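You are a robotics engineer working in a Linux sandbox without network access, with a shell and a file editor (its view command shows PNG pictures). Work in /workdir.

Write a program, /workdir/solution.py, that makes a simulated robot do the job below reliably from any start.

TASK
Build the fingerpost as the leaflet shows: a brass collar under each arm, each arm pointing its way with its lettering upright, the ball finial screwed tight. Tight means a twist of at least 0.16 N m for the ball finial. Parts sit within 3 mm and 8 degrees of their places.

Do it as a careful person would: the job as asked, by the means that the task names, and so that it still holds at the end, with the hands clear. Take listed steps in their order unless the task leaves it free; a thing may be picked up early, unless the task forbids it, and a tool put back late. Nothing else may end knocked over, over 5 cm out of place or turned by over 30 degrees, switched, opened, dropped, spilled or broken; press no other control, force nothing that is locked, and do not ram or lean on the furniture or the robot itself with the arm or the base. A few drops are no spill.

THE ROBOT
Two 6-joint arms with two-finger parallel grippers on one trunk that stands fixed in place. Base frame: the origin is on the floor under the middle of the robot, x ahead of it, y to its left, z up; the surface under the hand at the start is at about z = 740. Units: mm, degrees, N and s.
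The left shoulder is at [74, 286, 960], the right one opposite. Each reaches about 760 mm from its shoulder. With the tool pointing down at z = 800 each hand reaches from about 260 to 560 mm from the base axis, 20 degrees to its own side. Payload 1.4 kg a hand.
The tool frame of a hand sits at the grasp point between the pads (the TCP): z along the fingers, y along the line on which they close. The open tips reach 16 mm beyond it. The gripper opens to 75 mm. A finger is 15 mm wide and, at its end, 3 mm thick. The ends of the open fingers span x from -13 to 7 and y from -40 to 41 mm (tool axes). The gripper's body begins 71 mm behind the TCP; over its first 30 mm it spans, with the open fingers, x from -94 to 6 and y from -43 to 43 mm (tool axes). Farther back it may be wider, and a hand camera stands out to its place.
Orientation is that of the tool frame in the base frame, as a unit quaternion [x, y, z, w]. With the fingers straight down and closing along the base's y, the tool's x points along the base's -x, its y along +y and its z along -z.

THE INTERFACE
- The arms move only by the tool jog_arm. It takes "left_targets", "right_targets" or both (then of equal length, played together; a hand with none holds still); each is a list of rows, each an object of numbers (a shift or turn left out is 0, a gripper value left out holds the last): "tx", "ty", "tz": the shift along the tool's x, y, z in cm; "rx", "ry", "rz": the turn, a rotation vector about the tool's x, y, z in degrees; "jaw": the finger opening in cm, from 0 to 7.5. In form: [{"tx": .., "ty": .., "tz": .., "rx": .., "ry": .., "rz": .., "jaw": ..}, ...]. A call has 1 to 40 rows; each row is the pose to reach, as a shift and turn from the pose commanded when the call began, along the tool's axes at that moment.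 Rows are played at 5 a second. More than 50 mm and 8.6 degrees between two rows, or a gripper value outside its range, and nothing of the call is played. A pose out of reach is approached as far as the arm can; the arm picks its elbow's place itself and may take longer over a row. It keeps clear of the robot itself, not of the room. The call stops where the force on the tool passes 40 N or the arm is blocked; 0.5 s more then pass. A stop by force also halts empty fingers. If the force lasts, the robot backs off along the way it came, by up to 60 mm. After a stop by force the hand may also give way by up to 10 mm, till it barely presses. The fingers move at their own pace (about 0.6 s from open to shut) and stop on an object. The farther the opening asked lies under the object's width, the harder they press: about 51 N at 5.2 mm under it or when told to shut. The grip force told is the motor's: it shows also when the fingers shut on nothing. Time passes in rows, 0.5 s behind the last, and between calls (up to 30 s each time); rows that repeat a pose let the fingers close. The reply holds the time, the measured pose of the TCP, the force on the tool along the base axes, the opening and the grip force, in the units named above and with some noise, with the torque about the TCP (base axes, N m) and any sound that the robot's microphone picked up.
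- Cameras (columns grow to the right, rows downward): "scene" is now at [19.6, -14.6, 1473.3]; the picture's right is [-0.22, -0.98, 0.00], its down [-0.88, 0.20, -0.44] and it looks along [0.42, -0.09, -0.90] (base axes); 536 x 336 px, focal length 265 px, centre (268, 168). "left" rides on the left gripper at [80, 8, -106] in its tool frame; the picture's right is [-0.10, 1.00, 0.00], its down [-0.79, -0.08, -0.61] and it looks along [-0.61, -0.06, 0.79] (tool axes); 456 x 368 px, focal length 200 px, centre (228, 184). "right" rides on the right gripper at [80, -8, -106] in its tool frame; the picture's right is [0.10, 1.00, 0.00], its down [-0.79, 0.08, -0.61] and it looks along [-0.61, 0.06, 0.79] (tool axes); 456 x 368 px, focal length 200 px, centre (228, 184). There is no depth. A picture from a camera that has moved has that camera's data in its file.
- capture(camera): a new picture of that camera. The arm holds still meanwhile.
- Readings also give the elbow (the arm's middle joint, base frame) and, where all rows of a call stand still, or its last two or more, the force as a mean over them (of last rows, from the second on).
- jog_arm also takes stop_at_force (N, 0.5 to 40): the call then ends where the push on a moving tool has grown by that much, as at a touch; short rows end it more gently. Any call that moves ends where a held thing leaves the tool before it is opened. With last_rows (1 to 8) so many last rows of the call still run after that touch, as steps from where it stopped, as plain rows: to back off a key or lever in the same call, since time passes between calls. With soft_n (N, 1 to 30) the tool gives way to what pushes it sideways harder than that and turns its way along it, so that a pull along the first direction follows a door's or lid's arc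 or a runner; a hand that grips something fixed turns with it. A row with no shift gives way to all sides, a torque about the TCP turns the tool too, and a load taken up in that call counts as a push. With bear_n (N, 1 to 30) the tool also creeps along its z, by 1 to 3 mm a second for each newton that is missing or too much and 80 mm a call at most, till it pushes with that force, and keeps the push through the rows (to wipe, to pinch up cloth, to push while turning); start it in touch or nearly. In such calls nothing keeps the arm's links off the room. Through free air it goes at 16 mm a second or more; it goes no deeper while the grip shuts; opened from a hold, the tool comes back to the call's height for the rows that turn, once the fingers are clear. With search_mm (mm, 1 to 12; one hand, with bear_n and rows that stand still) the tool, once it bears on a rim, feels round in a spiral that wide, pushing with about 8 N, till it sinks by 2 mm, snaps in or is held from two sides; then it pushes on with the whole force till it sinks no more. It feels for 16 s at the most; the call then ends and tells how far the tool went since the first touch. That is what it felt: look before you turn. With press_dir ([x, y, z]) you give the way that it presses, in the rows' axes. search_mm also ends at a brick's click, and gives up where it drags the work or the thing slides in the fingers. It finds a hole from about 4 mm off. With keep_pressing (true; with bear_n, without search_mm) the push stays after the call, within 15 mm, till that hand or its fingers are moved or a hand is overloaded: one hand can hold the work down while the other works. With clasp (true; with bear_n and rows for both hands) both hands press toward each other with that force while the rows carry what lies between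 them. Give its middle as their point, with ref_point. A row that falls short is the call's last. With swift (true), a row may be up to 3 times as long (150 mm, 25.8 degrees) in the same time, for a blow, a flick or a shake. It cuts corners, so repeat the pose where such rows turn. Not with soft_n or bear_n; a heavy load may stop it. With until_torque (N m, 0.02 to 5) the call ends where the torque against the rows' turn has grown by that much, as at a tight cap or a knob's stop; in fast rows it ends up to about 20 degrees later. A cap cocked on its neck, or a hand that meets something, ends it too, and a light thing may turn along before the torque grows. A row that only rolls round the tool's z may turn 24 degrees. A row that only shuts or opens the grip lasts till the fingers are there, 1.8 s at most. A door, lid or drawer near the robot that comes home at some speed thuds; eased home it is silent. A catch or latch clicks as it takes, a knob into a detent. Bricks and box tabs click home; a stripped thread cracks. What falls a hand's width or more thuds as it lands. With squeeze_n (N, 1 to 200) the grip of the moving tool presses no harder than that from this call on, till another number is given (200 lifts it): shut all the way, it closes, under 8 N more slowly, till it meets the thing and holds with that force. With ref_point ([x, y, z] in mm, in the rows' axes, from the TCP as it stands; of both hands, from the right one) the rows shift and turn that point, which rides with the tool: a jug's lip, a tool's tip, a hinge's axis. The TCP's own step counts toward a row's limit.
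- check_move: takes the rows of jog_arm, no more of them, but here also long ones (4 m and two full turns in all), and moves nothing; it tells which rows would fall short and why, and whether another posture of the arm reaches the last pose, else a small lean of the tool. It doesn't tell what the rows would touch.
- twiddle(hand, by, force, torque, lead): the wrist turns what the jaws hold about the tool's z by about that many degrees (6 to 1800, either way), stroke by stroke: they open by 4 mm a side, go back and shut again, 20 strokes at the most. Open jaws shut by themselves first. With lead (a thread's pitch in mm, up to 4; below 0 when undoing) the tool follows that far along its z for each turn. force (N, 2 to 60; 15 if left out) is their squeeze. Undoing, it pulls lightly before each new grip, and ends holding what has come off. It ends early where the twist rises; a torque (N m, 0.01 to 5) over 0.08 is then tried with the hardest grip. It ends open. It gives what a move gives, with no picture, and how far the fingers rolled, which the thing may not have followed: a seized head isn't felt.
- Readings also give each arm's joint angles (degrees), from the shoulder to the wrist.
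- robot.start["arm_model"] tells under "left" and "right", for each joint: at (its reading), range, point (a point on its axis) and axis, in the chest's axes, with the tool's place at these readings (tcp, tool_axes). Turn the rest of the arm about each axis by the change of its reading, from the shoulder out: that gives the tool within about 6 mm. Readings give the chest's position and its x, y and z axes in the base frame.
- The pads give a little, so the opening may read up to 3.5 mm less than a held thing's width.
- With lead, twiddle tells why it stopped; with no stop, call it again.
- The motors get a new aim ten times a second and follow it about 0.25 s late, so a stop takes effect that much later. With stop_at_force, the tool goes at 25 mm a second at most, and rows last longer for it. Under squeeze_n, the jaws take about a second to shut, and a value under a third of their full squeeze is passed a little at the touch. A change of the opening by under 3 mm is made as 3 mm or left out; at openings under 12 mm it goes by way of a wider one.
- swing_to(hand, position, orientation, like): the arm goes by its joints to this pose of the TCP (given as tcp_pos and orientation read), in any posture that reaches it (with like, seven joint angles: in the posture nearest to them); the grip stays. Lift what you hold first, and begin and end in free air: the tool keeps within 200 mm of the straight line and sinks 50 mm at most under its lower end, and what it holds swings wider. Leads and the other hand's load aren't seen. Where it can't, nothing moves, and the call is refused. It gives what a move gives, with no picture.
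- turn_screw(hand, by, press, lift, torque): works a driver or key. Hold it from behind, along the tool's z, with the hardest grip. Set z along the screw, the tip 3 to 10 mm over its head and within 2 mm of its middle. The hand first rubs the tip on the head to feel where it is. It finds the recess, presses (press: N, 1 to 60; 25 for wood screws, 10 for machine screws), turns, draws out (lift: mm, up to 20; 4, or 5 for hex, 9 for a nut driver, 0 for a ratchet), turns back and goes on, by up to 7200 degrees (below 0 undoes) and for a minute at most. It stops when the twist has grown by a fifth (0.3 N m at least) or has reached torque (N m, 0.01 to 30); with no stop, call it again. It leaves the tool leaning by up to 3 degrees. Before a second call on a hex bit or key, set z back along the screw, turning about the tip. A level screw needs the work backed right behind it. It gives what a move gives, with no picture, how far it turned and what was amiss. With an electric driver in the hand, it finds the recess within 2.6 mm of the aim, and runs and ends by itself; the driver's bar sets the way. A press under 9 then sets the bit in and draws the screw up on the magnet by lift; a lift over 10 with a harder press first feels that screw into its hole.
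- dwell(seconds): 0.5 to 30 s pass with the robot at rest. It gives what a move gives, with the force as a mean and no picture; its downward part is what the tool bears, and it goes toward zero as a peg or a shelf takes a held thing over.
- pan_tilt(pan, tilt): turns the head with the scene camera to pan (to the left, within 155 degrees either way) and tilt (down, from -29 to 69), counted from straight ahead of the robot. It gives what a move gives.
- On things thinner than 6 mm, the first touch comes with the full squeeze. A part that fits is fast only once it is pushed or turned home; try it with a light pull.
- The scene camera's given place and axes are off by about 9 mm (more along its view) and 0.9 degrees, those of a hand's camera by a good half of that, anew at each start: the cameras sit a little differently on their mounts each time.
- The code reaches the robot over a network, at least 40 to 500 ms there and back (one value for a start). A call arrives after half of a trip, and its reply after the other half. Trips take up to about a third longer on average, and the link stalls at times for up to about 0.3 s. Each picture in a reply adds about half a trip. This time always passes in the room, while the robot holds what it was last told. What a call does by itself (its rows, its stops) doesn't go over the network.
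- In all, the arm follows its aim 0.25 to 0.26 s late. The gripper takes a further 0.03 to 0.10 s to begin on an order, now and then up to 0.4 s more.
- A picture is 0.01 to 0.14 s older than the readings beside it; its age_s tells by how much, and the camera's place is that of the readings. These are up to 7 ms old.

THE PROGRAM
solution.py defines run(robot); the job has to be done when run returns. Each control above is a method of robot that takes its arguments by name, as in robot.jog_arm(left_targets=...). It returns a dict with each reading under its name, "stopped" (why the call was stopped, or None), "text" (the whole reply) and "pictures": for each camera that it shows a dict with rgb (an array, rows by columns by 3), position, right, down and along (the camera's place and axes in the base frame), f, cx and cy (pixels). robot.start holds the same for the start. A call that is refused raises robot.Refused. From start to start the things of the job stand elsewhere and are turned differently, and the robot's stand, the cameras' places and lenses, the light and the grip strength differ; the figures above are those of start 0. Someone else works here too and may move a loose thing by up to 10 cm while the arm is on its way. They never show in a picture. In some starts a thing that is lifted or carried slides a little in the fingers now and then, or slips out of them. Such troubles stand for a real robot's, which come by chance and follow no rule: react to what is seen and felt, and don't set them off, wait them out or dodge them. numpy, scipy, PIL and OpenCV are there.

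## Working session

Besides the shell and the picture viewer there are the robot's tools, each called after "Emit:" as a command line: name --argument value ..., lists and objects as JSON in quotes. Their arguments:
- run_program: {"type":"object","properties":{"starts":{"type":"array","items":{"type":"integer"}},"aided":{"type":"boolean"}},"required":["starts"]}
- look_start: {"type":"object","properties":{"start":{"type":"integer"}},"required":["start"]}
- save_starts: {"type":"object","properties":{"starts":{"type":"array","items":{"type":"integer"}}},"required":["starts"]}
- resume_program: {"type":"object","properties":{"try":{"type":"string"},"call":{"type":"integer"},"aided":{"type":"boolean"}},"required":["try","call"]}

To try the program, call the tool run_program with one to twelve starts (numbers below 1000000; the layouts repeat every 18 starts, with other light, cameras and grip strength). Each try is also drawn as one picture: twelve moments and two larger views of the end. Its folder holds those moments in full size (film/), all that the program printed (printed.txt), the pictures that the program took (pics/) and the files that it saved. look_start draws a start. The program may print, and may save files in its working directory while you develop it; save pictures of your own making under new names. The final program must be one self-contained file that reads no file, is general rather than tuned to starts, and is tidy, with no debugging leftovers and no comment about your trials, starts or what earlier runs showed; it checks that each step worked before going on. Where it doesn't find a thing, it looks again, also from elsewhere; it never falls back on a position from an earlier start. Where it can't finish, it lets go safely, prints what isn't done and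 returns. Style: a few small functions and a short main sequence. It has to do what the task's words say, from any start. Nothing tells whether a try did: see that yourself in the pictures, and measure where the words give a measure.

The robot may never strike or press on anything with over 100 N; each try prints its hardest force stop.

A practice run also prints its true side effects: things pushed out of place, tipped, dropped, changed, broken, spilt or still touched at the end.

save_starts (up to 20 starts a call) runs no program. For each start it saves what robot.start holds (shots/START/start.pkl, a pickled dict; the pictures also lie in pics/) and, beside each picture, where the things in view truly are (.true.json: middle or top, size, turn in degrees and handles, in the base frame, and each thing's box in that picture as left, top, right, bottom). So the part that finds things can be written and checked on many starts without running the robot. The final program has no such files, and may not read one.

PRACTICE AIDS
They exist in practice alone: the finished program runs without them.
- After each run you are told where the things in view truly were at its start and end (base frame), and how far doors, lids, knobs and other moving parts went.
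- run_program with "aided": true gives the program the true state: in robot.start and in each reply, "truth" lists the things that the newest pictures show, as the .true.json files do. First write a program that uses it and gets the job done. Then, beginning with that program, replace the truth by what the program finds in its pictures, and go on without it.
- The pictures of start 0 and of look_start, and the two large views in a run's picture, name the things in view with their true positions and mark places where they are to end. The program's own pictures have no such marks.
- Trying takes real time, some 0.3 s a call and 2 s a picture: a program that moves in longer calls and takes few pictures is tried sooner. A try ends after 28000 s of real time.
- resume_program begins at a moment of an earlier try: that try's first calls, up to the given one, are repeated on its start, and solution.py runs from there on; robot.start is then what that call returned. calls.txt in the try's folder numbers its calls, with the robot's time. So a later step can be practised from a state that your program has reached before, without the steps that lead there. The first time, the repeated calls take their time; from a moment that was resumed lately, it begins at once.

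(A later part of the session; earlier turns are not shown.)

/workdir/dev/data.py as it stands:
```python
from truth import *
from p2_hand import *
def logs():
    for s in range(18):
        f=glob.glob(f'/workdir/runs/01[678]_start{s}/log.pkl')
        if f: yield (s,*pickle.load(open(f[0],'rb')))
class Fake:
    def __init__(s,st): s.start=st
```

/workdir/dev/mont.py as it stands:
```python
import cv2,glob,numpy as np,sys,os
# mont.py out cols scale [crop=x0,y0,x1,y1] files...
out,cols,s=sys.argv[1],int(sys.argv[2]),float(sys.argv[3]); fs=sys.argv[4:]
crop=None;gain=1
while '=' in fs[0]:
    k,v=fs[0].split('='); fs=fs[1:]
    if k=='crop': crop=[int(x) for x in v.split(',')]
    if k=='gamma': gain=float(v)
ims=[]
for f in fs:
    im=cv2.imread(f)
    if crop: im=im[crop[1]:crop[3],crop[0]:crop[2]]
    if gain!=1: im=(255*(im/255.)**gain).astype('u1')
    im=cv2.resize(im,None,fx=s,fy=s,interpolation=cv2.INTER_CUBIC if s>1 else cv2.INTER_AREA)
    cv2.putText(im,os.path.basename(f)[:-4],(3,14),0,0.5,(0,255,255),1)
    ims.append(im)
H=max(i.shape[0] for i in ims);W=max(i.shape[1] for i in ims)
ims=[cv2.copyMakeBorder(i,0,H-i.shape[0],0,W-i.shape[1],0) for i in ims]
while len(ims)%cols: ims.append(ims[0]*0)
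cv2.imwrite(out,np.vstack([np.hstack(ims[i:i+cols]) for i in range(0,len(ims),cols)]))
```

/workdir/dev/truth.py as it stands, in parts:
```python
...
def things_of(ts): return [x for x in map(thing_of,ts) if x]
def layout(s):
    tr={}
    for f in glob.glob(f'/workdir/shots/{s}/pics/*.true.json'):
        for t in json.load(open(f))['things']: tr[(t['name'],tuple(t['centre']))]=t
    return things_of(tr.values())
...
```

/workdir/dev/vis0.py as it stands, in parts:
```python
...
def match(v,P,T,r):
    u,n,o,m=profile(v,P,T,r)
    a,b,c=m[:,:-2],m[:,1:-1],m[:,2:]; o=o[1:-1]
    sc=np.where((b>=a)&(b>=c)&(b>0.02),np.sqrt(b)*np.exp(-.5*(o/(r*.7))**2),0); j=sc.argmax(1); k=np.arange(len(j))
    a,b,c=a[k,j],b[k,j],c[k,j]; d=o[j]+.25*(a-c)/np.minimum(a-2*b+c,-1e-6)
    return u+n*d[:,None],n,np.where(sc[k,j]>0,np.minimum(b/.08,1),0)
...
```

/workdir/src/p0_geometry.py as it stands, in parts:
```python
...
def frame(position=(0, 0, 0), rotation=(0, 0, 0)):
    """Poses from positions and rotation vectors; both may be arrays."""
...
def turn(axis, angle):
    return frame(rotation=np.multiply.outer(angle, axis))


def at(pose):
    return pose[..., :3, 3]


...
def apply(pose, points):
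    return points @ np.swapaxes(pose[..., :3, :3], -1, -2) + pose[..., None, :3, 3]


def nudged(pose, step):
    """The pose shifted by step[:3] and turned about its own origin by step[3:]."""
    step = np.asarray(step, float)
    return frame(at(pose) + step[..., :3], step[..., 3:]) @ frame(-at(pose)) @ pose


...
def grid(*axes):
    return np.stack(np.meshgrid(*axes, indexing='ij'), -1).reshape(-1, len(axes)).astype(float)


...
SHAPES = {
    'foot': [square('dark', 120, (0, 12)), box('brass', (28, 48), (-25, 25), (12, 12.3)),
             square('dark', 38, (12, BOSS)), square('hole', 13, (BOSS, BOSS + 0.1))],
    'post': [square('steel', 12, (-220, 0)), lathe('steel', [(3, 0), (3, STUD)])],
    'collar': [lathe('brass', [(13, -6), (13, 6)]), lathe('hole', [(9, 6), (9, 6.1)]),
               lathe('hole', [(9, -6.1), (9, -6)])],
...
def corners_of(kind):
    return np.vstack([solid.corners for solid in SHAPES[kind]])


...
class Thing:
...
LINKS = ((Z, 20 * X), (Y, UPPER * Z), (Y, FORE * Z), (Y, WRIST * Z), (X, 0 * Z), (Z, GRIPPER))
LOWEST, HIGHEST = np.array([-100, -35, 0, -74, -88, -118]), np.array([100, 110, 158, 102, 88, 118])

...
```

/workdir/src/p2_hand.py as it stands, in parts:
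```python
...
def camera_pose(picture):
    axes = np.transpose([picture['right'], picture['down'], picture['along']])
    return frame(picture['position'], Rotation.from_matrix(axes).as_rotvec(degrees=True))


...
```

View /workdir/start0/pics/000_scene.png

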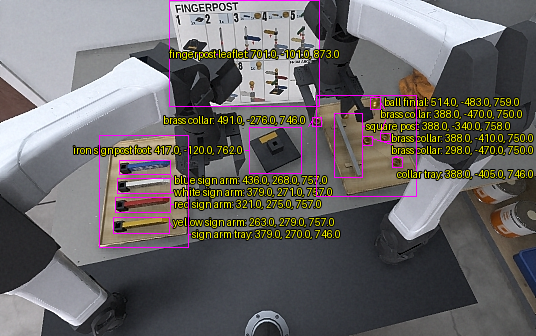

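```bash
cd /workdir/dev; export OMP_NUM_THREADS=1; cat > t.py <<'E'
from data import *
ims=[]
for s,st,log in logs():
    p=log[0][3]['pictures']['scene']; 
    print(s,len(log),round(p['f']),np.round(p['position']),[ (e[1][0][0],e[1][1].kind if hasattr(e[1][1],'kind') else e[1][1]) for e in log[17:24] if isinstance(e[1],tuple)])
    cv2.imwrite(f'/tmp/sc{s:02d}.png',np.asarray(p['rgb'])[...,::-1])
E
python t.py; python mont.py m0.png 3 1.2 /tmp/sc0[0-6].png /tmp/sc09.png /tmp/sc14.png
```

```text
0 42 265 [  37.    0. 1490.] [('l', 'collar'), ('n', 'collar'), ('l', 'collar'), ('n', 'collar'), ('l', 'finial'), ('n', 'finial'), ('c', 'foot')]
1 42 220 [  37.   -0. 1490.] [('l', 'collar'), ('n', 'collar'), ('l', 'collar'), ('n', 'collar'), ('l', 'finial'), ('n', 'finial'), ('c', 'foot')]
2 42 224 [  37.   -0. 1489.] [('l', 'collar'), ('n', 'collar'), ('l', 'collar'), ('n', 'collar'), ('l', 'finial'), ('n', 'finial'), ('c', 'foot')]
3 41 201 [  37.    0. 1489.] [('l', 'collar'), ('n', 'collar'), ('l', 'collar'), ('n', 'collar'), ('l', 'finial'), ('n', 'finial'), ('c', 'foot')]
4 42 254 [  37.   -0. 1489.] [('l', 'collar'), ('n', 'collar'), ('l', 'collar'), ('n', 'collar'), ('l', 'finial'), ('n', 'finial'), ('c', 'foot')]
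5 42 236 [  37.   -0. 1489.] [('l', 'collar'), ('n', 'collar'), ('l', 'collar'), ('n', 'collar'), ('l', 'finial'), ('n', 'finial'), ('c', 'foot')]
6 40 205 [  37.    0. 1489.] [('l', 'collar'), ('n', 'collar'), ('l', 'finial'), ('n', 'finial'), ('c', 'foot'), ('c', 'foot'), ('c', 'foot')]
7 42 268 [  37.   -0. 1489.] [('l', 'collar'), ('n', 'collar'), ('l', 'collar'), ('n', 'collar'), ('l', 'finial'), ('n', 'finial'), ('c', 'foot')]
9 42 260 [  37.    0. 1489.] [('l', 'collar'), ('n', 'collar'), ('l', 'collar'), ('n', 'collar'), ('l', 'finial'), ('n', 'finial'), ('c', 'foot')]
10 42 266 [  37.    0. 1489.] [('l', 'collar'), ('n', 'collar'), ('l', 'collar'), ('n', 'collar'), ('l', 'finial'), ('n', 'finial'), ('c', 'foot')]
11 42 274 [  37.   -0. 1490.] [('l', 'collar'), ('n', 'collar'), ('l', 'collar'), ('n', 'collar'), ('l', 'finial'), ('n', 'finial'), ('c', 'foot')]
12 42 240 [  37.   -0. 1490.] [('l', 'collar'), ('n', 'collar'), ('l', 'collar'), ('n', 'collar'), ('l', 'finial'), ('n', 'finial'), ('c', 'foot')]
13 42 275 [  37.    0. 1489.] [('l', 'collar'), ('n', 'collar'), ('l', 'collar'), ('n', 'collar'), ('l', 'finial'), ('n', 'finial'), ('c', 'foot')]
14 42 220 [  37.    0. 1489.] [('l', 'collar'), ('n', 'collar'), ('l', 'collar'), ('n', 'collar'), ('l', 'finial'), ('n', 'finial'), ('c', 'foot')]
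15 42 213 [  37.   -0. 1489.] [('l', 'collar'), ('n', 'collar'), ('l', 'collar'), ('n', 'collar'), ('l', 'finial'), ('n', 'finial'), ('c', 'foot')]
16 42 272 [  37.    0. 1489.] [('l', 'collar'), ('n', 'collar'), ('l', 'collar'), ('n', 'collar'), ('l', 'finial'), ('n', 'finial'), ('c', 'foot')]
17 42 239 [  37.   -0. 1489.] [('l', 'collar'), ('n', 'collar'), ('l', 'collar'), ('n', 'collar'), ('l', 'finial'), ('n', 'finial'), ('c', 'foot')]
```

View /workdir/dev/m0.png

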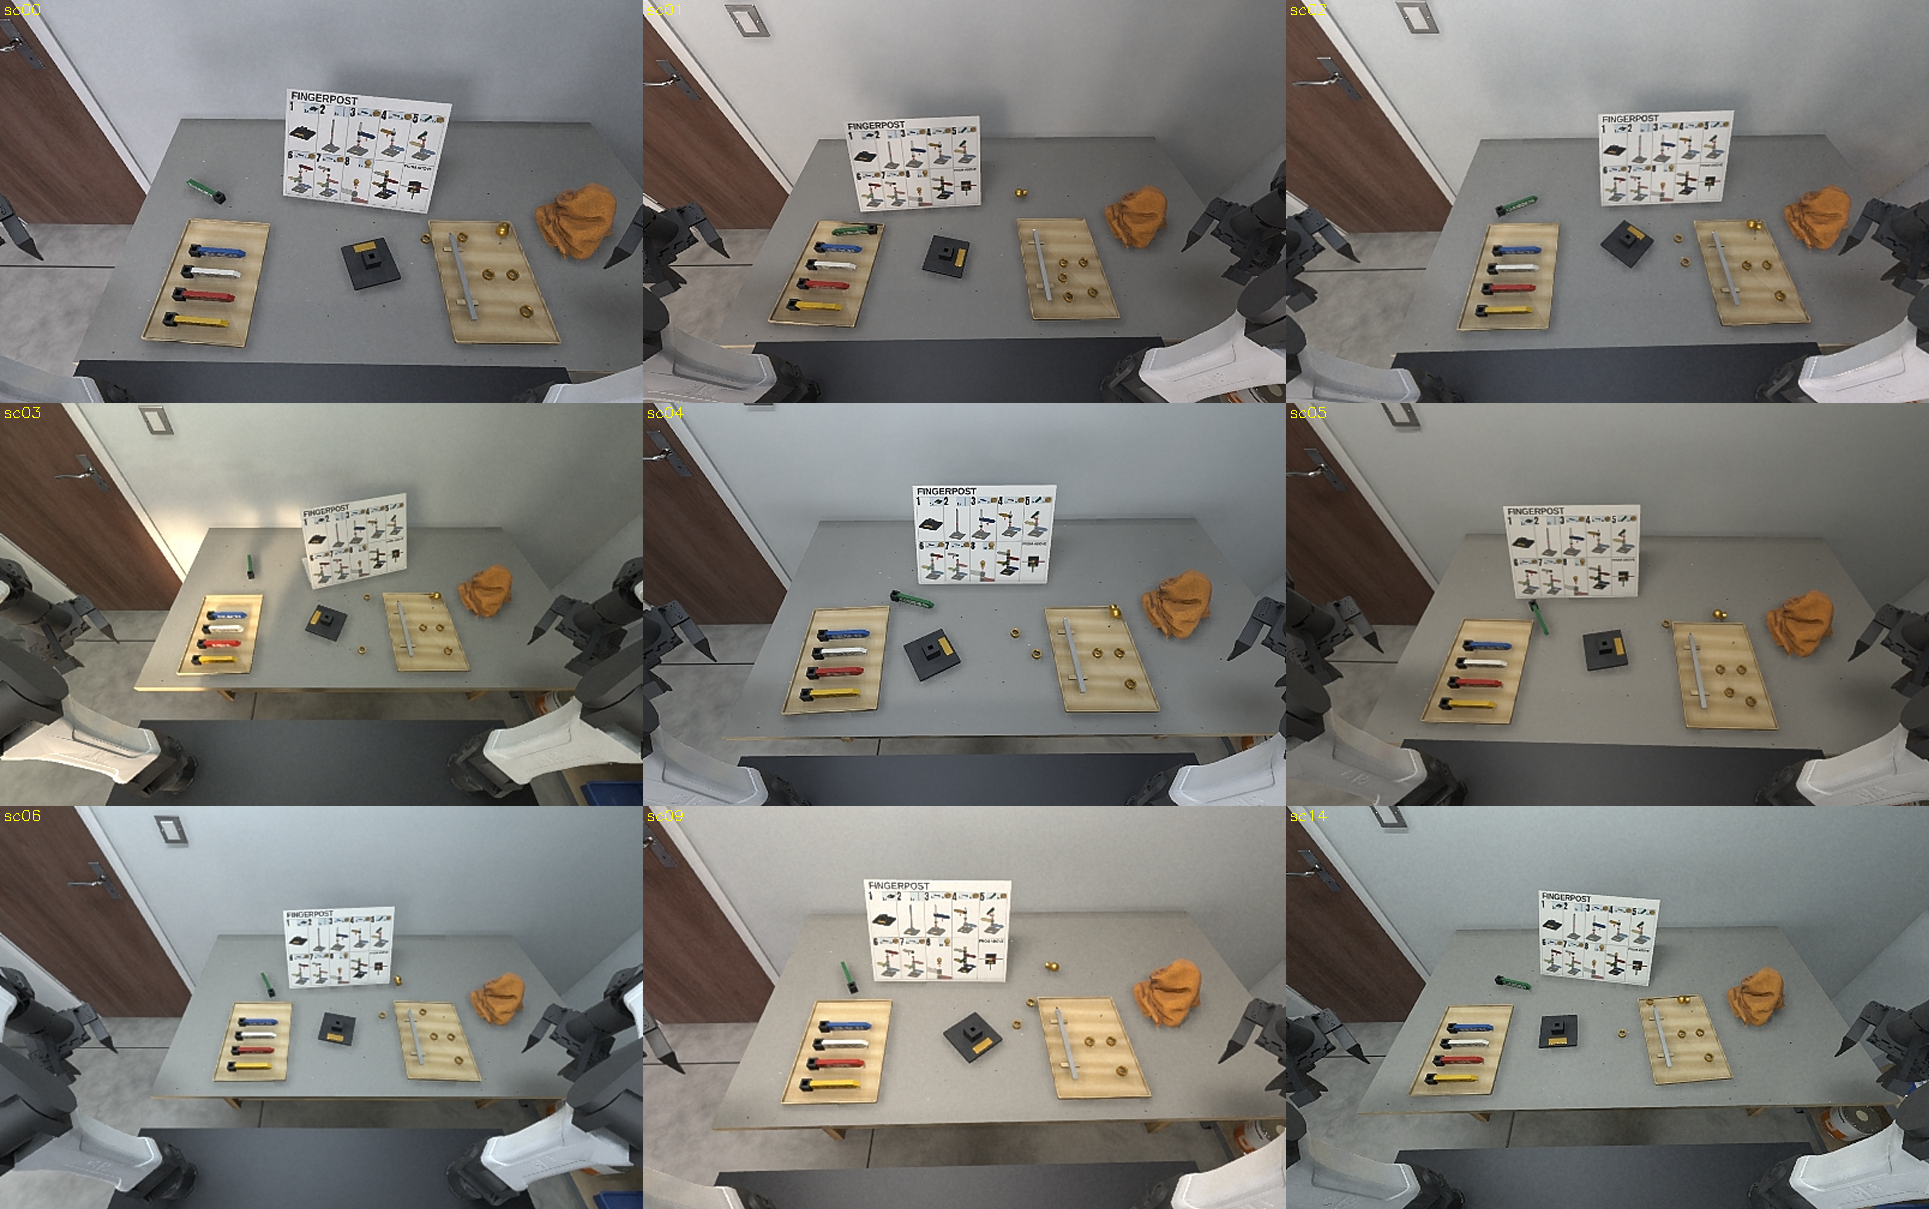

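```bash
cd /workdir/dev; export OMP_NUM_THREADS=1; cat > t.py <<'E'
from data import *
import os
os.makedirs('/tmp/h',exist_ok=True)
for s,st,log in logs():
    for i,(c,tag,r,cap) in enumerate(log):
        if isinstance(tag,tuple): cv2.imwrite(f'/tmp/h/s{s:02d}_{i:02d}_{tag[0]}_{tag[1].kind}.png',np.asarray(cap['pictures'][c]['rgb'])[...,::-1])
E
python t.py; ls /tmp/h | grep s03; python mont.py m0.png 4 1 /tmp/h/s03_*_{look,near}_*.png
```

```text
s03_01_cal_foot.png
s03_02_cal_foot.png
s03_03_cal_foot.png
s03_04_cal_foot.png
s03_05_cal_foot.png
s03_06_cal_foot.png
s03_07_cal_foot.png
s03_08_cal_foot.png
s03_09_look_post.png
s03_10_near_post.png
s03_11_look_collar.png
s03_12_near_collar.png
s03_13_look_collar.png
s03_14_near_collar.png
s03_15_look_collar.png
s03_16_near_collar.png
s03_17_look_collar.png
s03_18_near_collar.png
s03_19_look_collar.png
s03_20_near_collar.png
s03_21_look_finial.png
s03_22_near_finial.png
s03_23_cal_foot.png
s03_24_cal_foot.png
s03_25_cal_foot.png
s03_26_cal_foot.png
s03_27_cal_foot.png
s03_28_cal_foot.png
s03_29_cal_foot.png
s03_30_cal_foot.png
s03_31_look_blue.png
s03_32_near_blue.png
s03_33_look_yellow.png
s03_34_near_yellow.png
s03_35_near_green.png
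s03_36_look_red.png
s03_37_near_red.png
s03_38_look_white.png
s03_39_near_white.png
```

View /workdir/dev/m0.png

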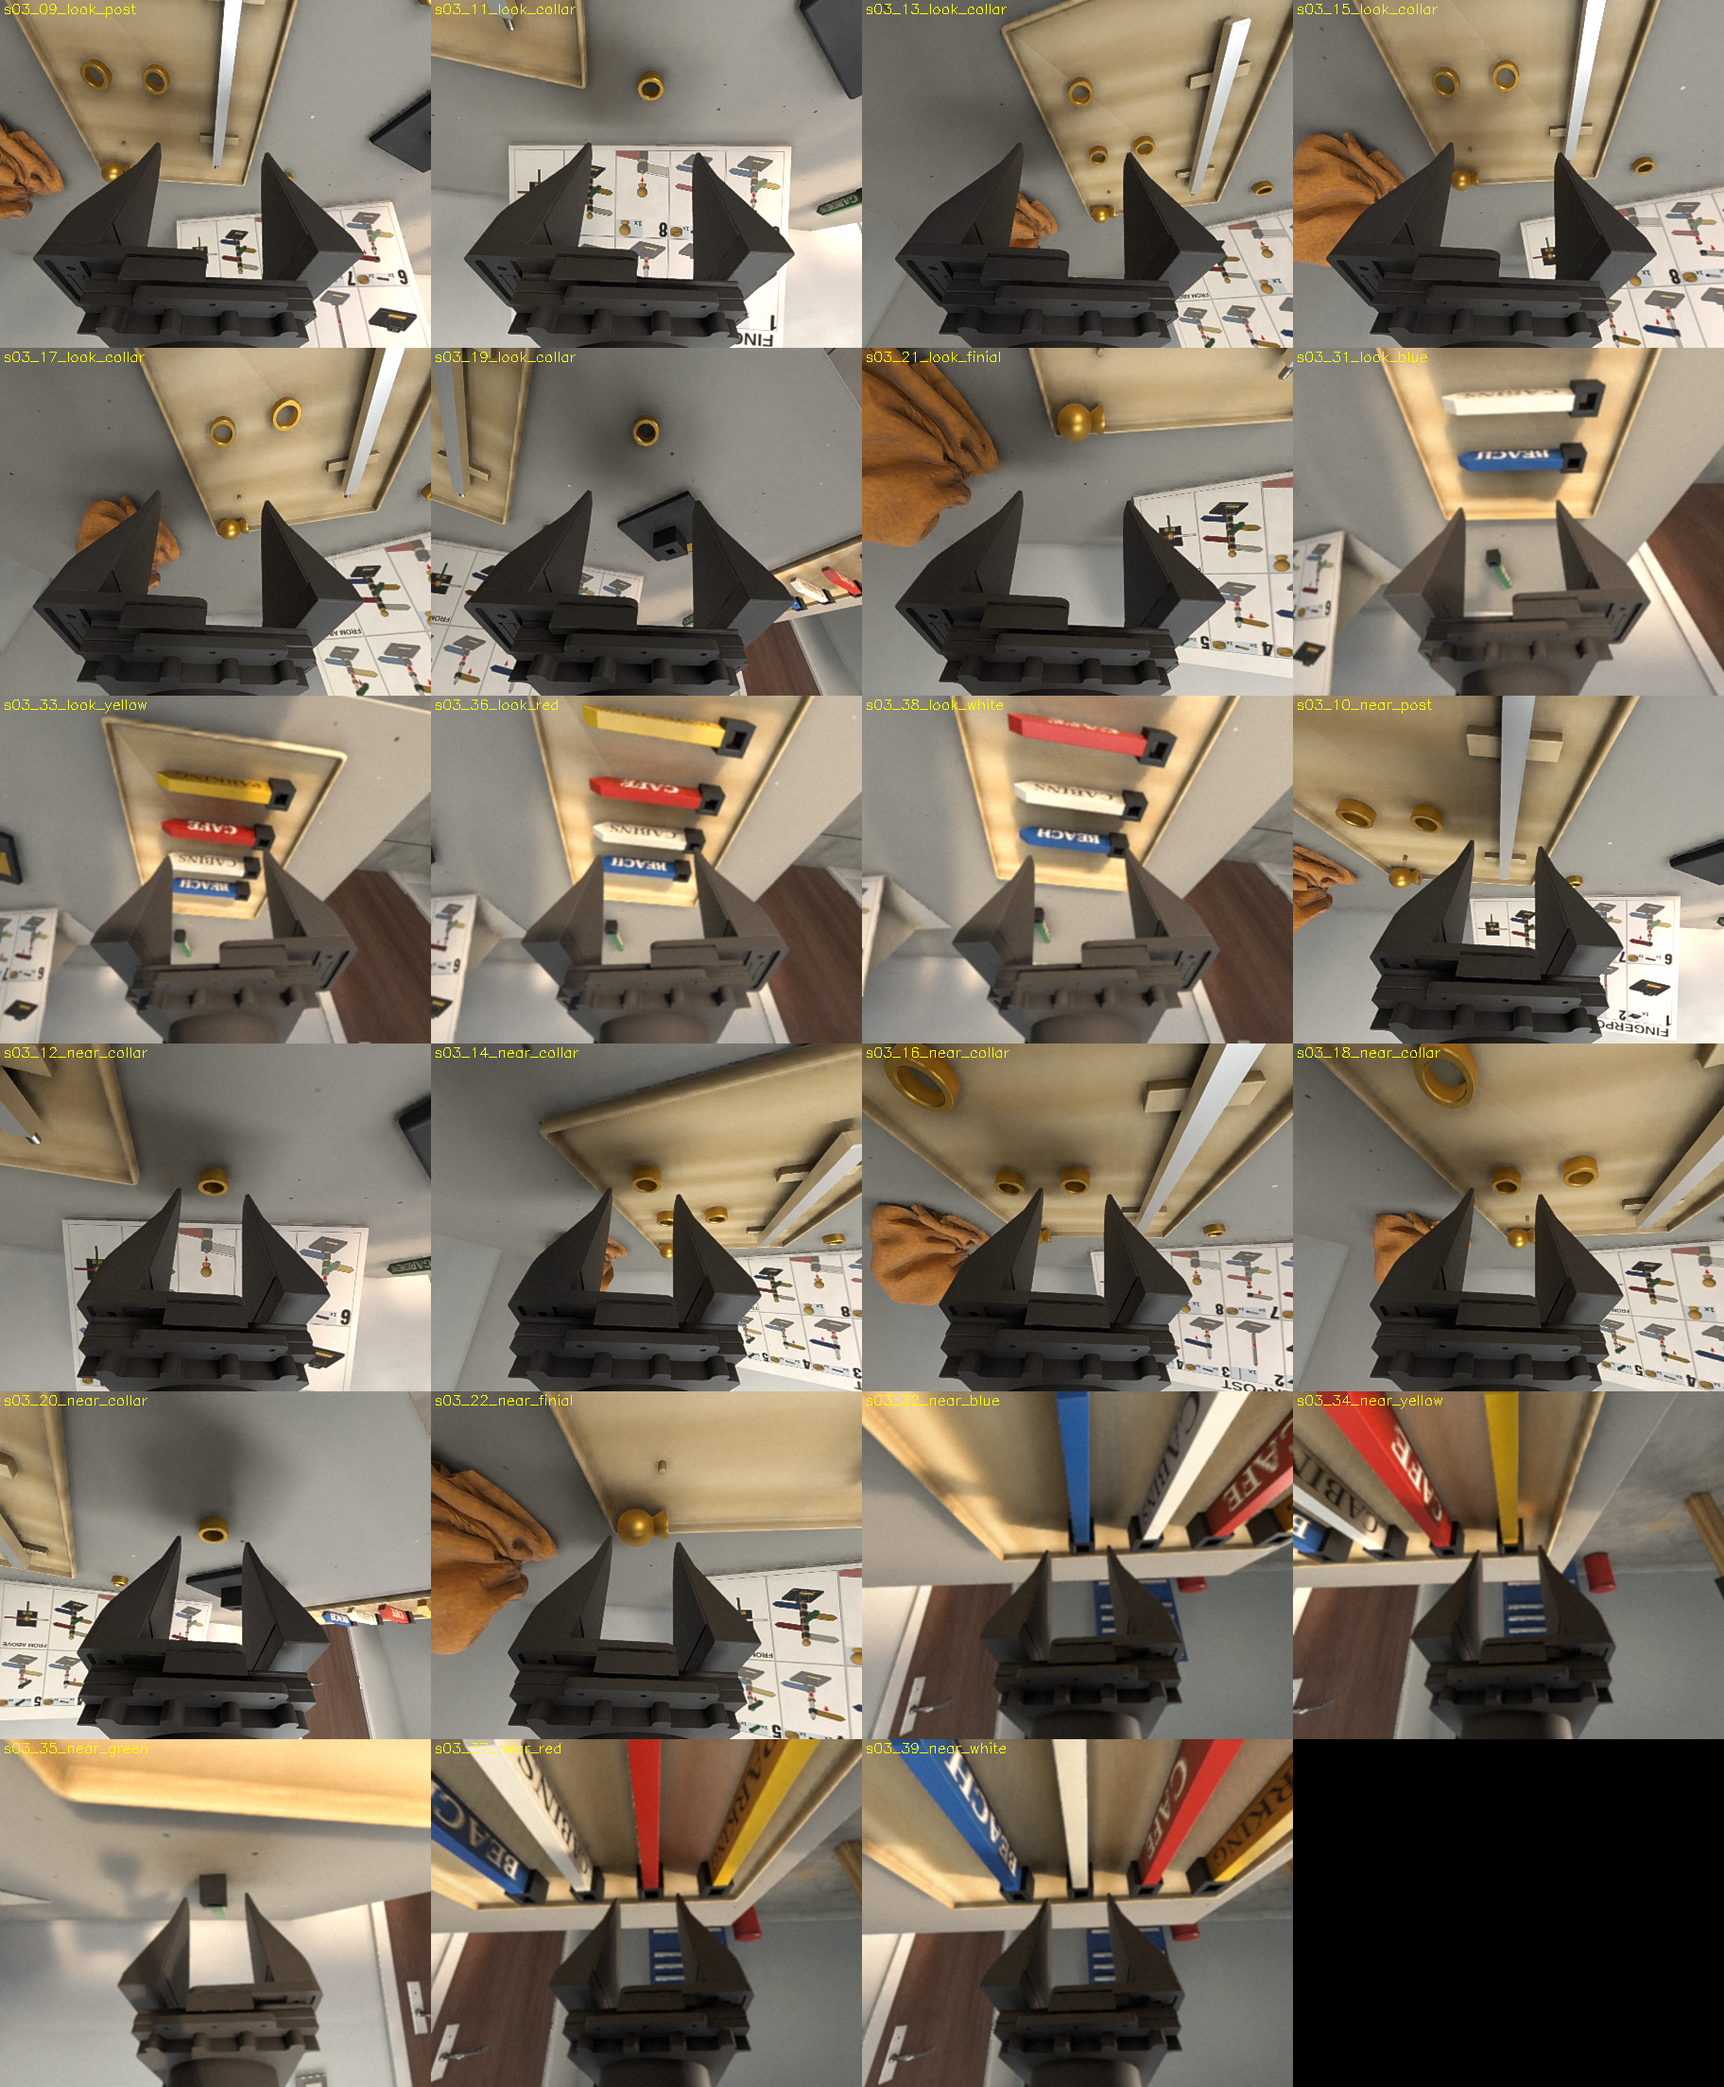

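```bash
cd /workdir/src; export OMP_NUM_THREADS=1
sed -i 's/np.array(\[-100, -35, 0, -74, -88, -118\])/np.array([-100, -35, 21, -74, -88, -118])/' p0_geometry.py
cat > p1_vision.py <<'E'
from p0_geometry import *
# ---------------------------------------------------------------- seeing

def ramp(value, zero, one):
    return np.clip((value - zero) / (one - zero), 0, 1)


def lookup(image, pixels):
    """The image's values at pixels, interpolated."""
    flat = np.float32(pixels).reshape(-1, 2)
    padded = np.resize(flat, (len(flat) // 1000 + 1, 1000, 2))
    values = cv2.remap(image, padded, None, cv2.INTER_LINEAR, borderMode=cv2.BORDER_CONSTANT)
    return values.reshape((-1,) + image.shape[2:])[:len(flat)].reshape(pixels.shape[:-1] + image.shape[2:])


class View:
    """A picture with its camera's pose; `free` marks the pixels that may be used."""

    def __init__(self, picture, pose):
        self.pose, self.focal = pose, picture['f']
        self.centre = np.array([picture['cx'], picture['cy']]) - 0.5
        self.rgb = cv2.GaussianBlur(np.float32(picture['rgb']) / 255, (0, 0), 0.6)
        self.free = np.pad(np.ones(np.subtract(self.rgb.shape[:2], 6), np.float32), 3)

    def project(self, points):
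        """The pixels of points in the camera's frame."""
        return self.centre + self.focal * points[..., :2] / np.maximum(points[..., 2:], 1)

    def pixels(self, points):
        return self.project(apply(inv(self.pose), points))

    def cover(self, solids, pose, margin):
        for solid in solids:
            hull = cv2.convexHull(np.int32(self.pixels(apply(pose, solid.corners)).round()))
            cv2.fillConvexPoly(self.free, hull, 0)
            cv2.polylines(self.free, [hull], True, 0, 2 * margin)


class Wires:
    """Sample points on the edges of a part, with their directions, faces' normals and paints."""

    def __init__(self, kind):
        extent = np.sort(np.ptp(corners_of(kind), axis=0))
        self.grain = max(4, extent[1] / 13)
        spacing = max(2, np.sqrt(extent[1] * extent[2]) / 22)
        rows = [(a + (b - a) * share, (b - a) / norm(b - a), one, two, solid.paint)
                for solid in SHAPES[kind] for a, b, one, two in solid.edges if norm(b - a) > 0.5
                for share in np.linspace(0, 1, 2 * int(norm(b - a) / spacing) + 3)[1::2]]
        self.points, self.along, self.one, self.two, self.paints = map(np.array, zip(*rows))
        self.outward = (self.one + self.two) / norm(self.one + self.two, axis=1, keepdims=True)
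        self.sharp = (self.one * self.two).sum(1) < 0.85

    def facing(self, eyes):
        """How many of each sample's two faces the eyes see: 1 on the outline."""
        return sum(np.int8(eyes @ normals.T > (self.points * normals).sum(1)) for normals in (self.one, self.two))


WIRES = {kind: Wires(kind) for kind in SHAPES}


def hidden(points, eye, things):
    """Which points the things hide from the eye."""
    covered = np.zeros(len(points), bool)
    for thing in things:
        local = apply(inv(thing.pose), np.vstack([eye, points]))
        for solid in SHAPES[thing.kind]:
            heights = local @ solid.planes[:, :3].T + solid.planes[:, 3] + 0.15
            slopes = heights[0] - heights[1:]
            crossings = -heights[1:] / np.where(abs(slopes) < 1e-9, 1e-9, slopes)
            covered |= np.where(slopes < 0, crossings, 0).max(1) < np.where(slopes >= 0, crossings, 1).min(1)
    return covered


def edge_matches(view, thing, others, reach):
    """The part's visible edge points, with the nearest edges in the picture: pixel, normal, weight."""
    wires, seen = WIRES[thing.kind], inv(view.pose) @ thing.pose
    eye = at(inv(seen))
    faces = wires.facing(eye)
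    chosen = np.flatnonzero((faces == 1) | (faces == 2) & wires.sharp)
    chosen = chosen[lookup(view.free, view.project(apply(seen, wires.points[chosen]))) > 0.99]
    chosen = chosen[~hidden(apply(thing.pose, wires.points[chosen]), at(view.pose), [thing, *others])]
    points = wires.points[chosen]
    along = np.where(wires.sharp[chosen, None], wires.along[chosen],
                     np.cross(wires.outward[chosen], (points - eye) / norm(eye)))
    pixels = view.project(apply(seen, points))
    along = view.project(apply(seen, points + 0.1 * along)) - pixels
    along /= norm(along, axis=1, keepdims=True) + 1e-12
    normals = along[:, ::-1] * (1, -1)
    offsets = np.arange(-reach - 1, reach + 1.1, 0.5)
    across = pixels[:, None] + normals[:, None] * offsets[:, None]
    profiles = sum(lookup(view.rgb, across + k * along[:, None]) for k in (-1, 0, 1)) / 3
    slopes = norm(profiles[:, 2:] - profiles[:, :-2], axis=2)
    before, here, after = slopes[:, :-2], slopes[:, 1:-1], slopes[:, 2:]
    merit = np.sqrt(here) * np.exp(-(offsets[2:-2] / reach) ** 2) * (here > np.maximum(before, after))
    best = np.arange(len(points)), merit.argmax(1)
    bend = np.minimum(before[best] - 2 * here[best] + after[best], -1e-6)
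    shifts = offsets[2:-2][best[1]] + np.clip((before[best] - after[best]) / bend / 4, -0.5, 0.5)
    return points, pixels + normals * shifts[:, None], normals, ramp(here[best], 0.012, 0.07) * (merit[best] > 0)


def adjust(views, kind, model, spreads, others=(), reaches=(5, 4, 3, 2, 2), extra=lambda values: []):
    """Fits the values that model(values) turns into camera poses and a part's pose to the pictures' edges.

    The values have normal priors with these spreads. Returns them and the share of edges that agree.
    """
    def misfits(values):
        cameras, pose = model(values)
        return [((view.project(apply(inv(camera) @ pose, points)) - pixels) * normals).sum(1)
                for view, camera, (points, pixels, normals, _) in zip(views, cameras, matches)]

    def errors(values):
        return np.concatenate([weights * np.concatenate(misfits(values)), values / spreads, extra(values)])

    values = np.zeros(len(spreads))
    for reach in reaches:
        cameras, pose = model(values)
        for view, camera in zip(views, cameras):
            view.pose = camera
        matches = [edge_matches(view, Thing(kind, pose), others, reach) for view in views]
        strengths = np.concatenate([match[3] for match in matches])
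        worth = np.concatenate([np.full(len(match[3]), 10 / np.sqrt(len(match[3]) + 40)) for match in matches])
        for scale in (reach / 2, reach / 3, reach / 4):
            weights = worth * np.sqrt(strengths / (1 + (np.concatenate(misfits(values)) / scale) ** 2))
            now = errors(values)
            slopes = np.array([errors(values + 1e-3 * unit) - now for unit in np.eye(len(values))]).T / 1e-3
            values = values - np.linalg.lstsq(slopes, now, rcond=None)[0]
    agreeing = (abs(np.concatenate(misfits(values))) < 1) & (strengths > 0.1)
    return values, agreeing.sum() / (len(agreeing) + 5)


def fit(views, thing, spreads, others=(), reaches=(5, 4, 3, 2, 2)):
    """Corrects a part's pose within the spreads (shifts, turns); returns the share of edges that agree."""
    start, cameras = thing.pose, [view.pose for view in views]
    step, share = adjust(views, thing.kind, lambda step: (cameras, nudged(start, step)),
                         np.array(spreads, float), others, reaches)
    thing.pose = nudged(start, step)
    return share
E
cd ../dev; cat > show.py <<'E'
from truth import *
from p1_vision import *
def draw(view,things,s=2,col=(0,255,0),im=None,gam=.7):
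    if im is None: im=cv2.resize((255*np.clip(view.rgb[...,::-1]*(0.6+0.4*view.free[...,None]),0,1)**gam).astype('u1'),None,fx=s,fy=s,interpolation=cv2.INTER_CUBIC)
    for t in things:
        P=edge_matches(view,t,[],2)[0]
        for x,y in (view.pixels(apply(t.pose,P))+.5)*s-.5: cv2.circle(im,(int(round(x)),int(round(y))),0 if s<4 else 1,col,-1)
    return im
def crop(view,things,r=45,s=4,centre=None,text='',**k):
    im=draw(view,things,s,**k); c=view.pixels((at(things[0].pose) if centre is None else centre)[None])[0]
    im=cv2.getRectSubPix(im,(2*r*s,2*r*s),tuple(float(v) for v in np.clip((c+.5)*s,0,2000))); cv2.putText(im,text,(2,12),0,.45,(0,255,255),1); return im
def sheet(ims,cols,f='/workdir/dev/m0.png'):
    ims=list(ims)
    while len(ims)%cols: ims.append(ims[0]*0)
    cv2.imwrite(f,np.vstack([np.hstack(ims[i:i+cols]) for i in range(0,len(ims),cols)]))
E
cat > t.py <<'E'
from data import *
from show import *
import time
print({k:(len(w.points),round(w.grain)) for k,w in WIRES.items()})
ims=[]
for s,st,log in logs():
    if s>3: break
    cap=log[0][3]; p=cap['pictures']['scene']; v=View(p,camera_pose(p)); T=things_of(cap['truth'] if isinstance(cap['truth'],list) else cap['truth']['things'])
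    ims.append(draw(v,T+[t for t in layout(s) if t.kind=='leaflet'],2)[100:600,100:1000])
sheet(ims,2)
E
python t.py
```

```text
{'foot': (356, 9), 'post': (588, 4), 'collar': (455, 4), 'finial': (1728, 4), 'tray': (576, 18), 'rests': (144, 4), 'leaflet': (186, 20), 'blue': (417, 4), 'yellow': (417, 4), 'green': (417, 4), 'red': (417, 4), 'white': (417, 4)}
```

View /workdir/dev/m0.png

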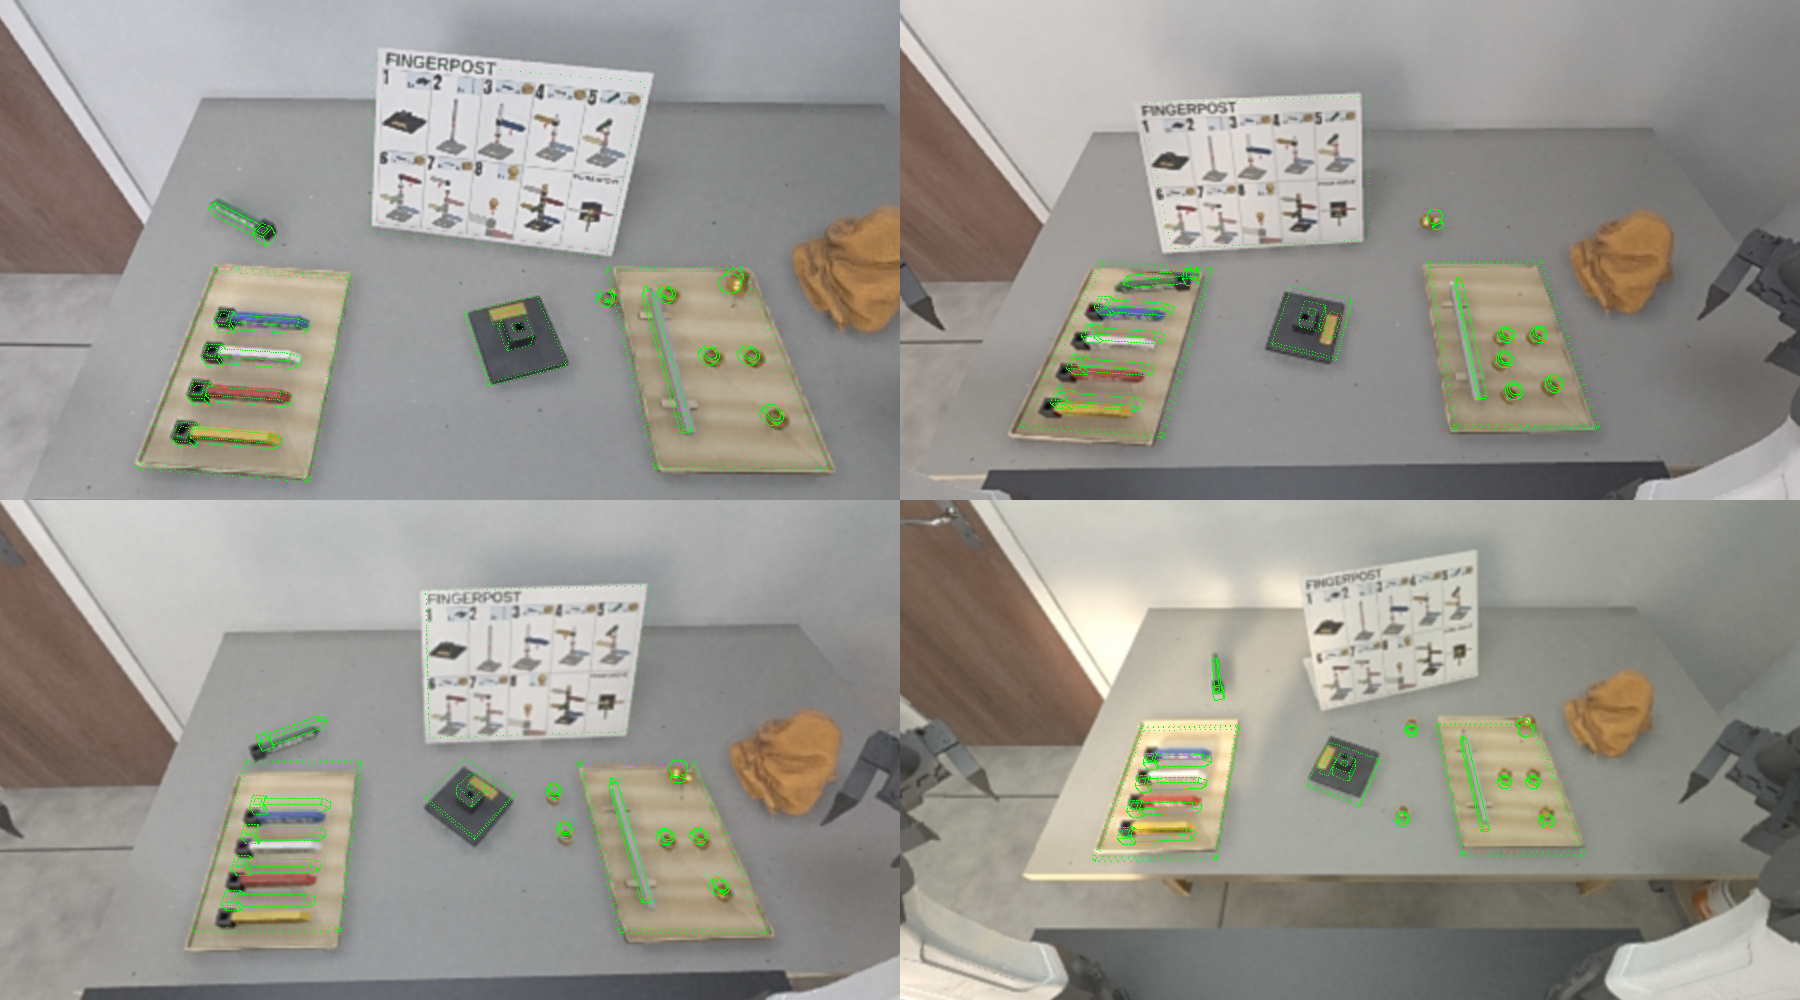

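```bash
cd /workdir/dev; export OMP_NUM_THREADS=1; cat > t.py <<'E'
from data import *
from show import *
from scipy.optimize import minimize
C={}; cams={}
rng=np.random.default_rng(0)
for s,st,log in logs():
    cap=log[0][3]; p=cap['pictures']['scene']; v=View(p,camera_pose(p)); T=things_of(cap['truth'] if isinstance(cap['truth'],list) else cap['truth']['things'])
    g=norm(np.dstack([cv2.Sobel(v.rgb,-1,1,0),cv2.Sobel(v.rgb,-1,0,1)]),axis=2).clip(0,1.2)
    P=[]
    for t in T:
        if t.kind in('leaflet','finial','collar'): continue
        w=WIRES[t.kind]; P.append(apply(t.pose,w.points[(w.facing(at(inv(t.pose)@v.pose))==1)&(w.paints!='hole')]))
    P=np.vstack(P)[::2]; x=np.zeros(6); sg=np.array([8,8,10,1,1,1.])
    for b,k in((3,1.2),(2,.6),(1,.3),(.7,.15),(.7,.07),(.5,.04)):
        gb=cv2.GaussianBlur(g,(0,0),b); xs=x+rng.normal(0,1,(600,6))*sg*k
        sc=lookup(gb,v.project(apply(inv(nudged(v.pose,xs)),P))).mean(1); x=xs[np.argsort(-sc)[:8]].mean(0)
    v.pose=nudged(v.pose,x); cams[s]=v.pose
    tab=np.median(lookup(v.rgb,v.pixels(np.c_[grid(np.arange(300,600,10),np.arange(-120,120,10)),np.full(720,740)])),0)
    def add(k,pts): C.setdefault(k,[]).append(lookup(v.rgb,v.pixels(pts))/tab)
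    add('table',np.c_[grid(np.arange(620,900,20),np.arange(420,520,20)),np.full(70,740)])
    for t in T:
        k=t.kind
        if k in ARMS: add(k,apply(t.pose,grid(np.arange(25,110,5),[0],[13,5]))); add('hub',apply(t.pose,grid([-6,0,6],[-6,0,6],[8])))
        if k=='foot': add('foot',apply(t.pose,grid([-45,-30,0],[-45,-35,35,45],[12]))); add('plate',apply(t.pose,grid([38],[-15,0,15],[12])))
        if k=='collar': add(k,apply(t.pose@turn(Z,np.arange(0,360,30)),np.array([[10,0,3.]]))[:,0])
        if k=='finial': add(k,apply(t.pose,grid([-7,0,7],[-7,0,7],[-7,0,7])))
        if k=='post': add(k,apply(t.pose,grid([0],[0],np.arange(-200,-10,10))))
        if k=='tray': add(k,apply(t.pose,grid(np.arange(-140,141,20),[-100,100],[4])))
    print(s,x,tab*255)
pickle.dump(cams,open('scenecams.pkl','wb'))
np.set_printoptions(precision=2)
for k,l in C.items():
    f=lambda c:np.c_[np.log(c[:,0]/c[:,1]),np.log(c[:,1]/c[:,2]),np.log(c.max(1))]
    a=f(np.vstack(l)+.02); med=np.array([np.median(f(c+.02),0) for c in l])
    print('%-7s'%k,*[n+str(np.percentile(a[:,i],[5,25,50,75,95])) for i,n in enumerate(('rg','gb','v'))],'med range',med.min(0),med.max(0))
E
python t.py
```

```text
0 [ 5.   0.  -7.3 -0.1  0.2  0.6] [126.6 128.  129.4]
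1 [ 3.2 -6.8 -6.9  0.1 -0.5 -0.8] [112.5 111.5 110.3]
2 [ 11.3   2.  -10.7   0.3  -0.8  -1.2] [123.5 125.1 125.5]
3 [-8.6 -2.4 -6.1  0.3  0.4 -0.1] [135.3 138.3 127.6]
4 [-3.3  4.6  7.   0.2  0.2 -0.2] [136.8 140.5 141.1]
5 [-5.9  1.1 10.1  0.3  0.2  1.2] [128.7 124.7 114.4]
6 [-9.9 -4.1 12.5  0.2 -0.1  0.1] [155.1 163.4 163.6]
7 [  2.8   5.9 -13.2  -0.3  -0.1   0.5] [136.3 139.1 135.2]
9 [ 7.6 -5.2 -1.4 -0.1  0.4 -1.2] [182.  175.2 163.6]
10 [ 0.1 -3.7  4.9 -0.4  0.4 -0.2] [114.6 109.3 104.3]
11 [-7.9  5.  -3.4 -0.6 -0.2 -0.2] [112.8 116.3 121.7]
12 [ 3.   0.2  1.4  0.7 -1.1  0.4] [116.8 113.9 106. ]
13 [  9.3   3.4 -18.8  -0.6   0.2  -0.4] [146.9 143.8 136.1]
14 [  5.5  -1.  -12.    0.1  -0.5  -1.2] [144.  148.8 144. ]
15 [  6.6   1.1 -12.8   0.2  -0.7   0. ] [158.6 156.4 148.2]
16 [  0.8  -0.8 -11.2  -0.2  -0.4   0. ] [153.5 159.4 151.9]
17 [ 1.1 -4.6  0.2 -0.6 -0.5 -1.3] [114.3 103.1  97. ]
table   rg[-0.01 -0.    0.01  0.02  0.1 ] gb[-0.01  0.    0.01  0.03  0.1 ] v[-0.04 -0.    0.05  0.16  0.38] med range [-0.   -0.01 -0.04] [0.1  0.08 0.37]
foot    rg[-0.05 -0.04 -0.03 -0.02 -0.01] gb[-0.09 -0.07 -0.07 -0.06 -0.04] v[-0.83 -0.78 -0.75 -0.71 -0.65] med range [-0.04 -0.07 -0.82] [-0.02 -0.05 -0.69]
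plate   rg[0.15 0.18 0.19 0.2  0.21] gb[0.41 0.58 0.64 0.7  0.74] v[-0.36  0.16  0.21  0.24  0.4 ] med range [ 0.13  0.33 -0.55] [0.21 0.75 0.5 ]
post    rg[-0.03 -0.02 -0.01  0.    0.02] gb[-0.04 -0.03 -0.01 -0.    0.02] v[0.01 0.07 0.12 0.19 0.26] med range [-0.03 -0.04  0.01] [0.02 0.02 0.25]
collar  rg[0.12 0.16 0.2  0.22 0.25] gb[0.25 0.38 0.47 0.54 0.68] v[-0.29 -0.15 -0.07 -0.    0.11] med range [ 0.1   0.21 -0.26] [0.25 0.66 0.21]
blue    rg[-0.4  -0.35 -0.31 -0.25 -0.17] gb[-0.51 -0.47 -0.45 -0.41 -0.34] v[-0.16 -0.03  0.04  0.1   0.19] med range [-0.4  -0.49 -0.07] [-0.17 -0.34  0.19]
hub     rg[-0.16 -0.03  0.    0.07  0.31] gb[-0.19 -0.05 -0.02  0.04  0.36] v[-2.31 -1.59 -1.01 -0.76 -0.32] med range [-0.18 -0.17 -1.3 ] [ 0.28  0.43 -0.7 ]
yellow  rg[0.13 0.18 0.18 0.19 0.21] gb[0.74 0.79 0.87 0.93 1.06] v[0.33 0.37 0.41 0.44 0.5 ] med range [0.12 0.74 0.3 ] [0.21 1.07 0.51]
green   rg[-0.51 -0.46 -0.43 -0.34 -0.25] gb[0.21 0.26 0.28 0.31 0.36] v[-0.61 -0.36 -0.3  -0.26 -0.16] med range [-0.5   0.21 -0.48] [-0.27  0.35 -0.16]
red     rg[0.78 0.85 0.89 0.93 0.99] gb[0.05 0.08 0.1  0.12 0.19] v[0.01 0.11 0.15 0.19 0.39] med range [0.76 0.05 0.02] [0.97 0.2  0.41]
white   rg[-0.01  0.    0.01  0.03  0.05] gb[-0.03 -0.    0.01  0.02  0.04] v[0.25 0.44 0.49 0.56 0.68] med range [-0.03 -0.03  0.33] [0.05 0.05 0.71]
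finial  rg[0.1  0.16 0.2  0.25 0.33] gb[0.32 0.52 0.64 0.8  1.07] v[-0.33 -0.13  0.04  0.25  0.47] med range [ 0.16  0.48 -0.24] [0.28 0.88 0.11]
tray    rg[0.09 0.1  0.11 0.13 0.15] gb[0.18 0.2  0.23 0.25 0.28] v[0.09 0.15 0.24 0.32 0.42] med range [0.09 0.19 0.12] [0.17 0.26 0.6 ]
```

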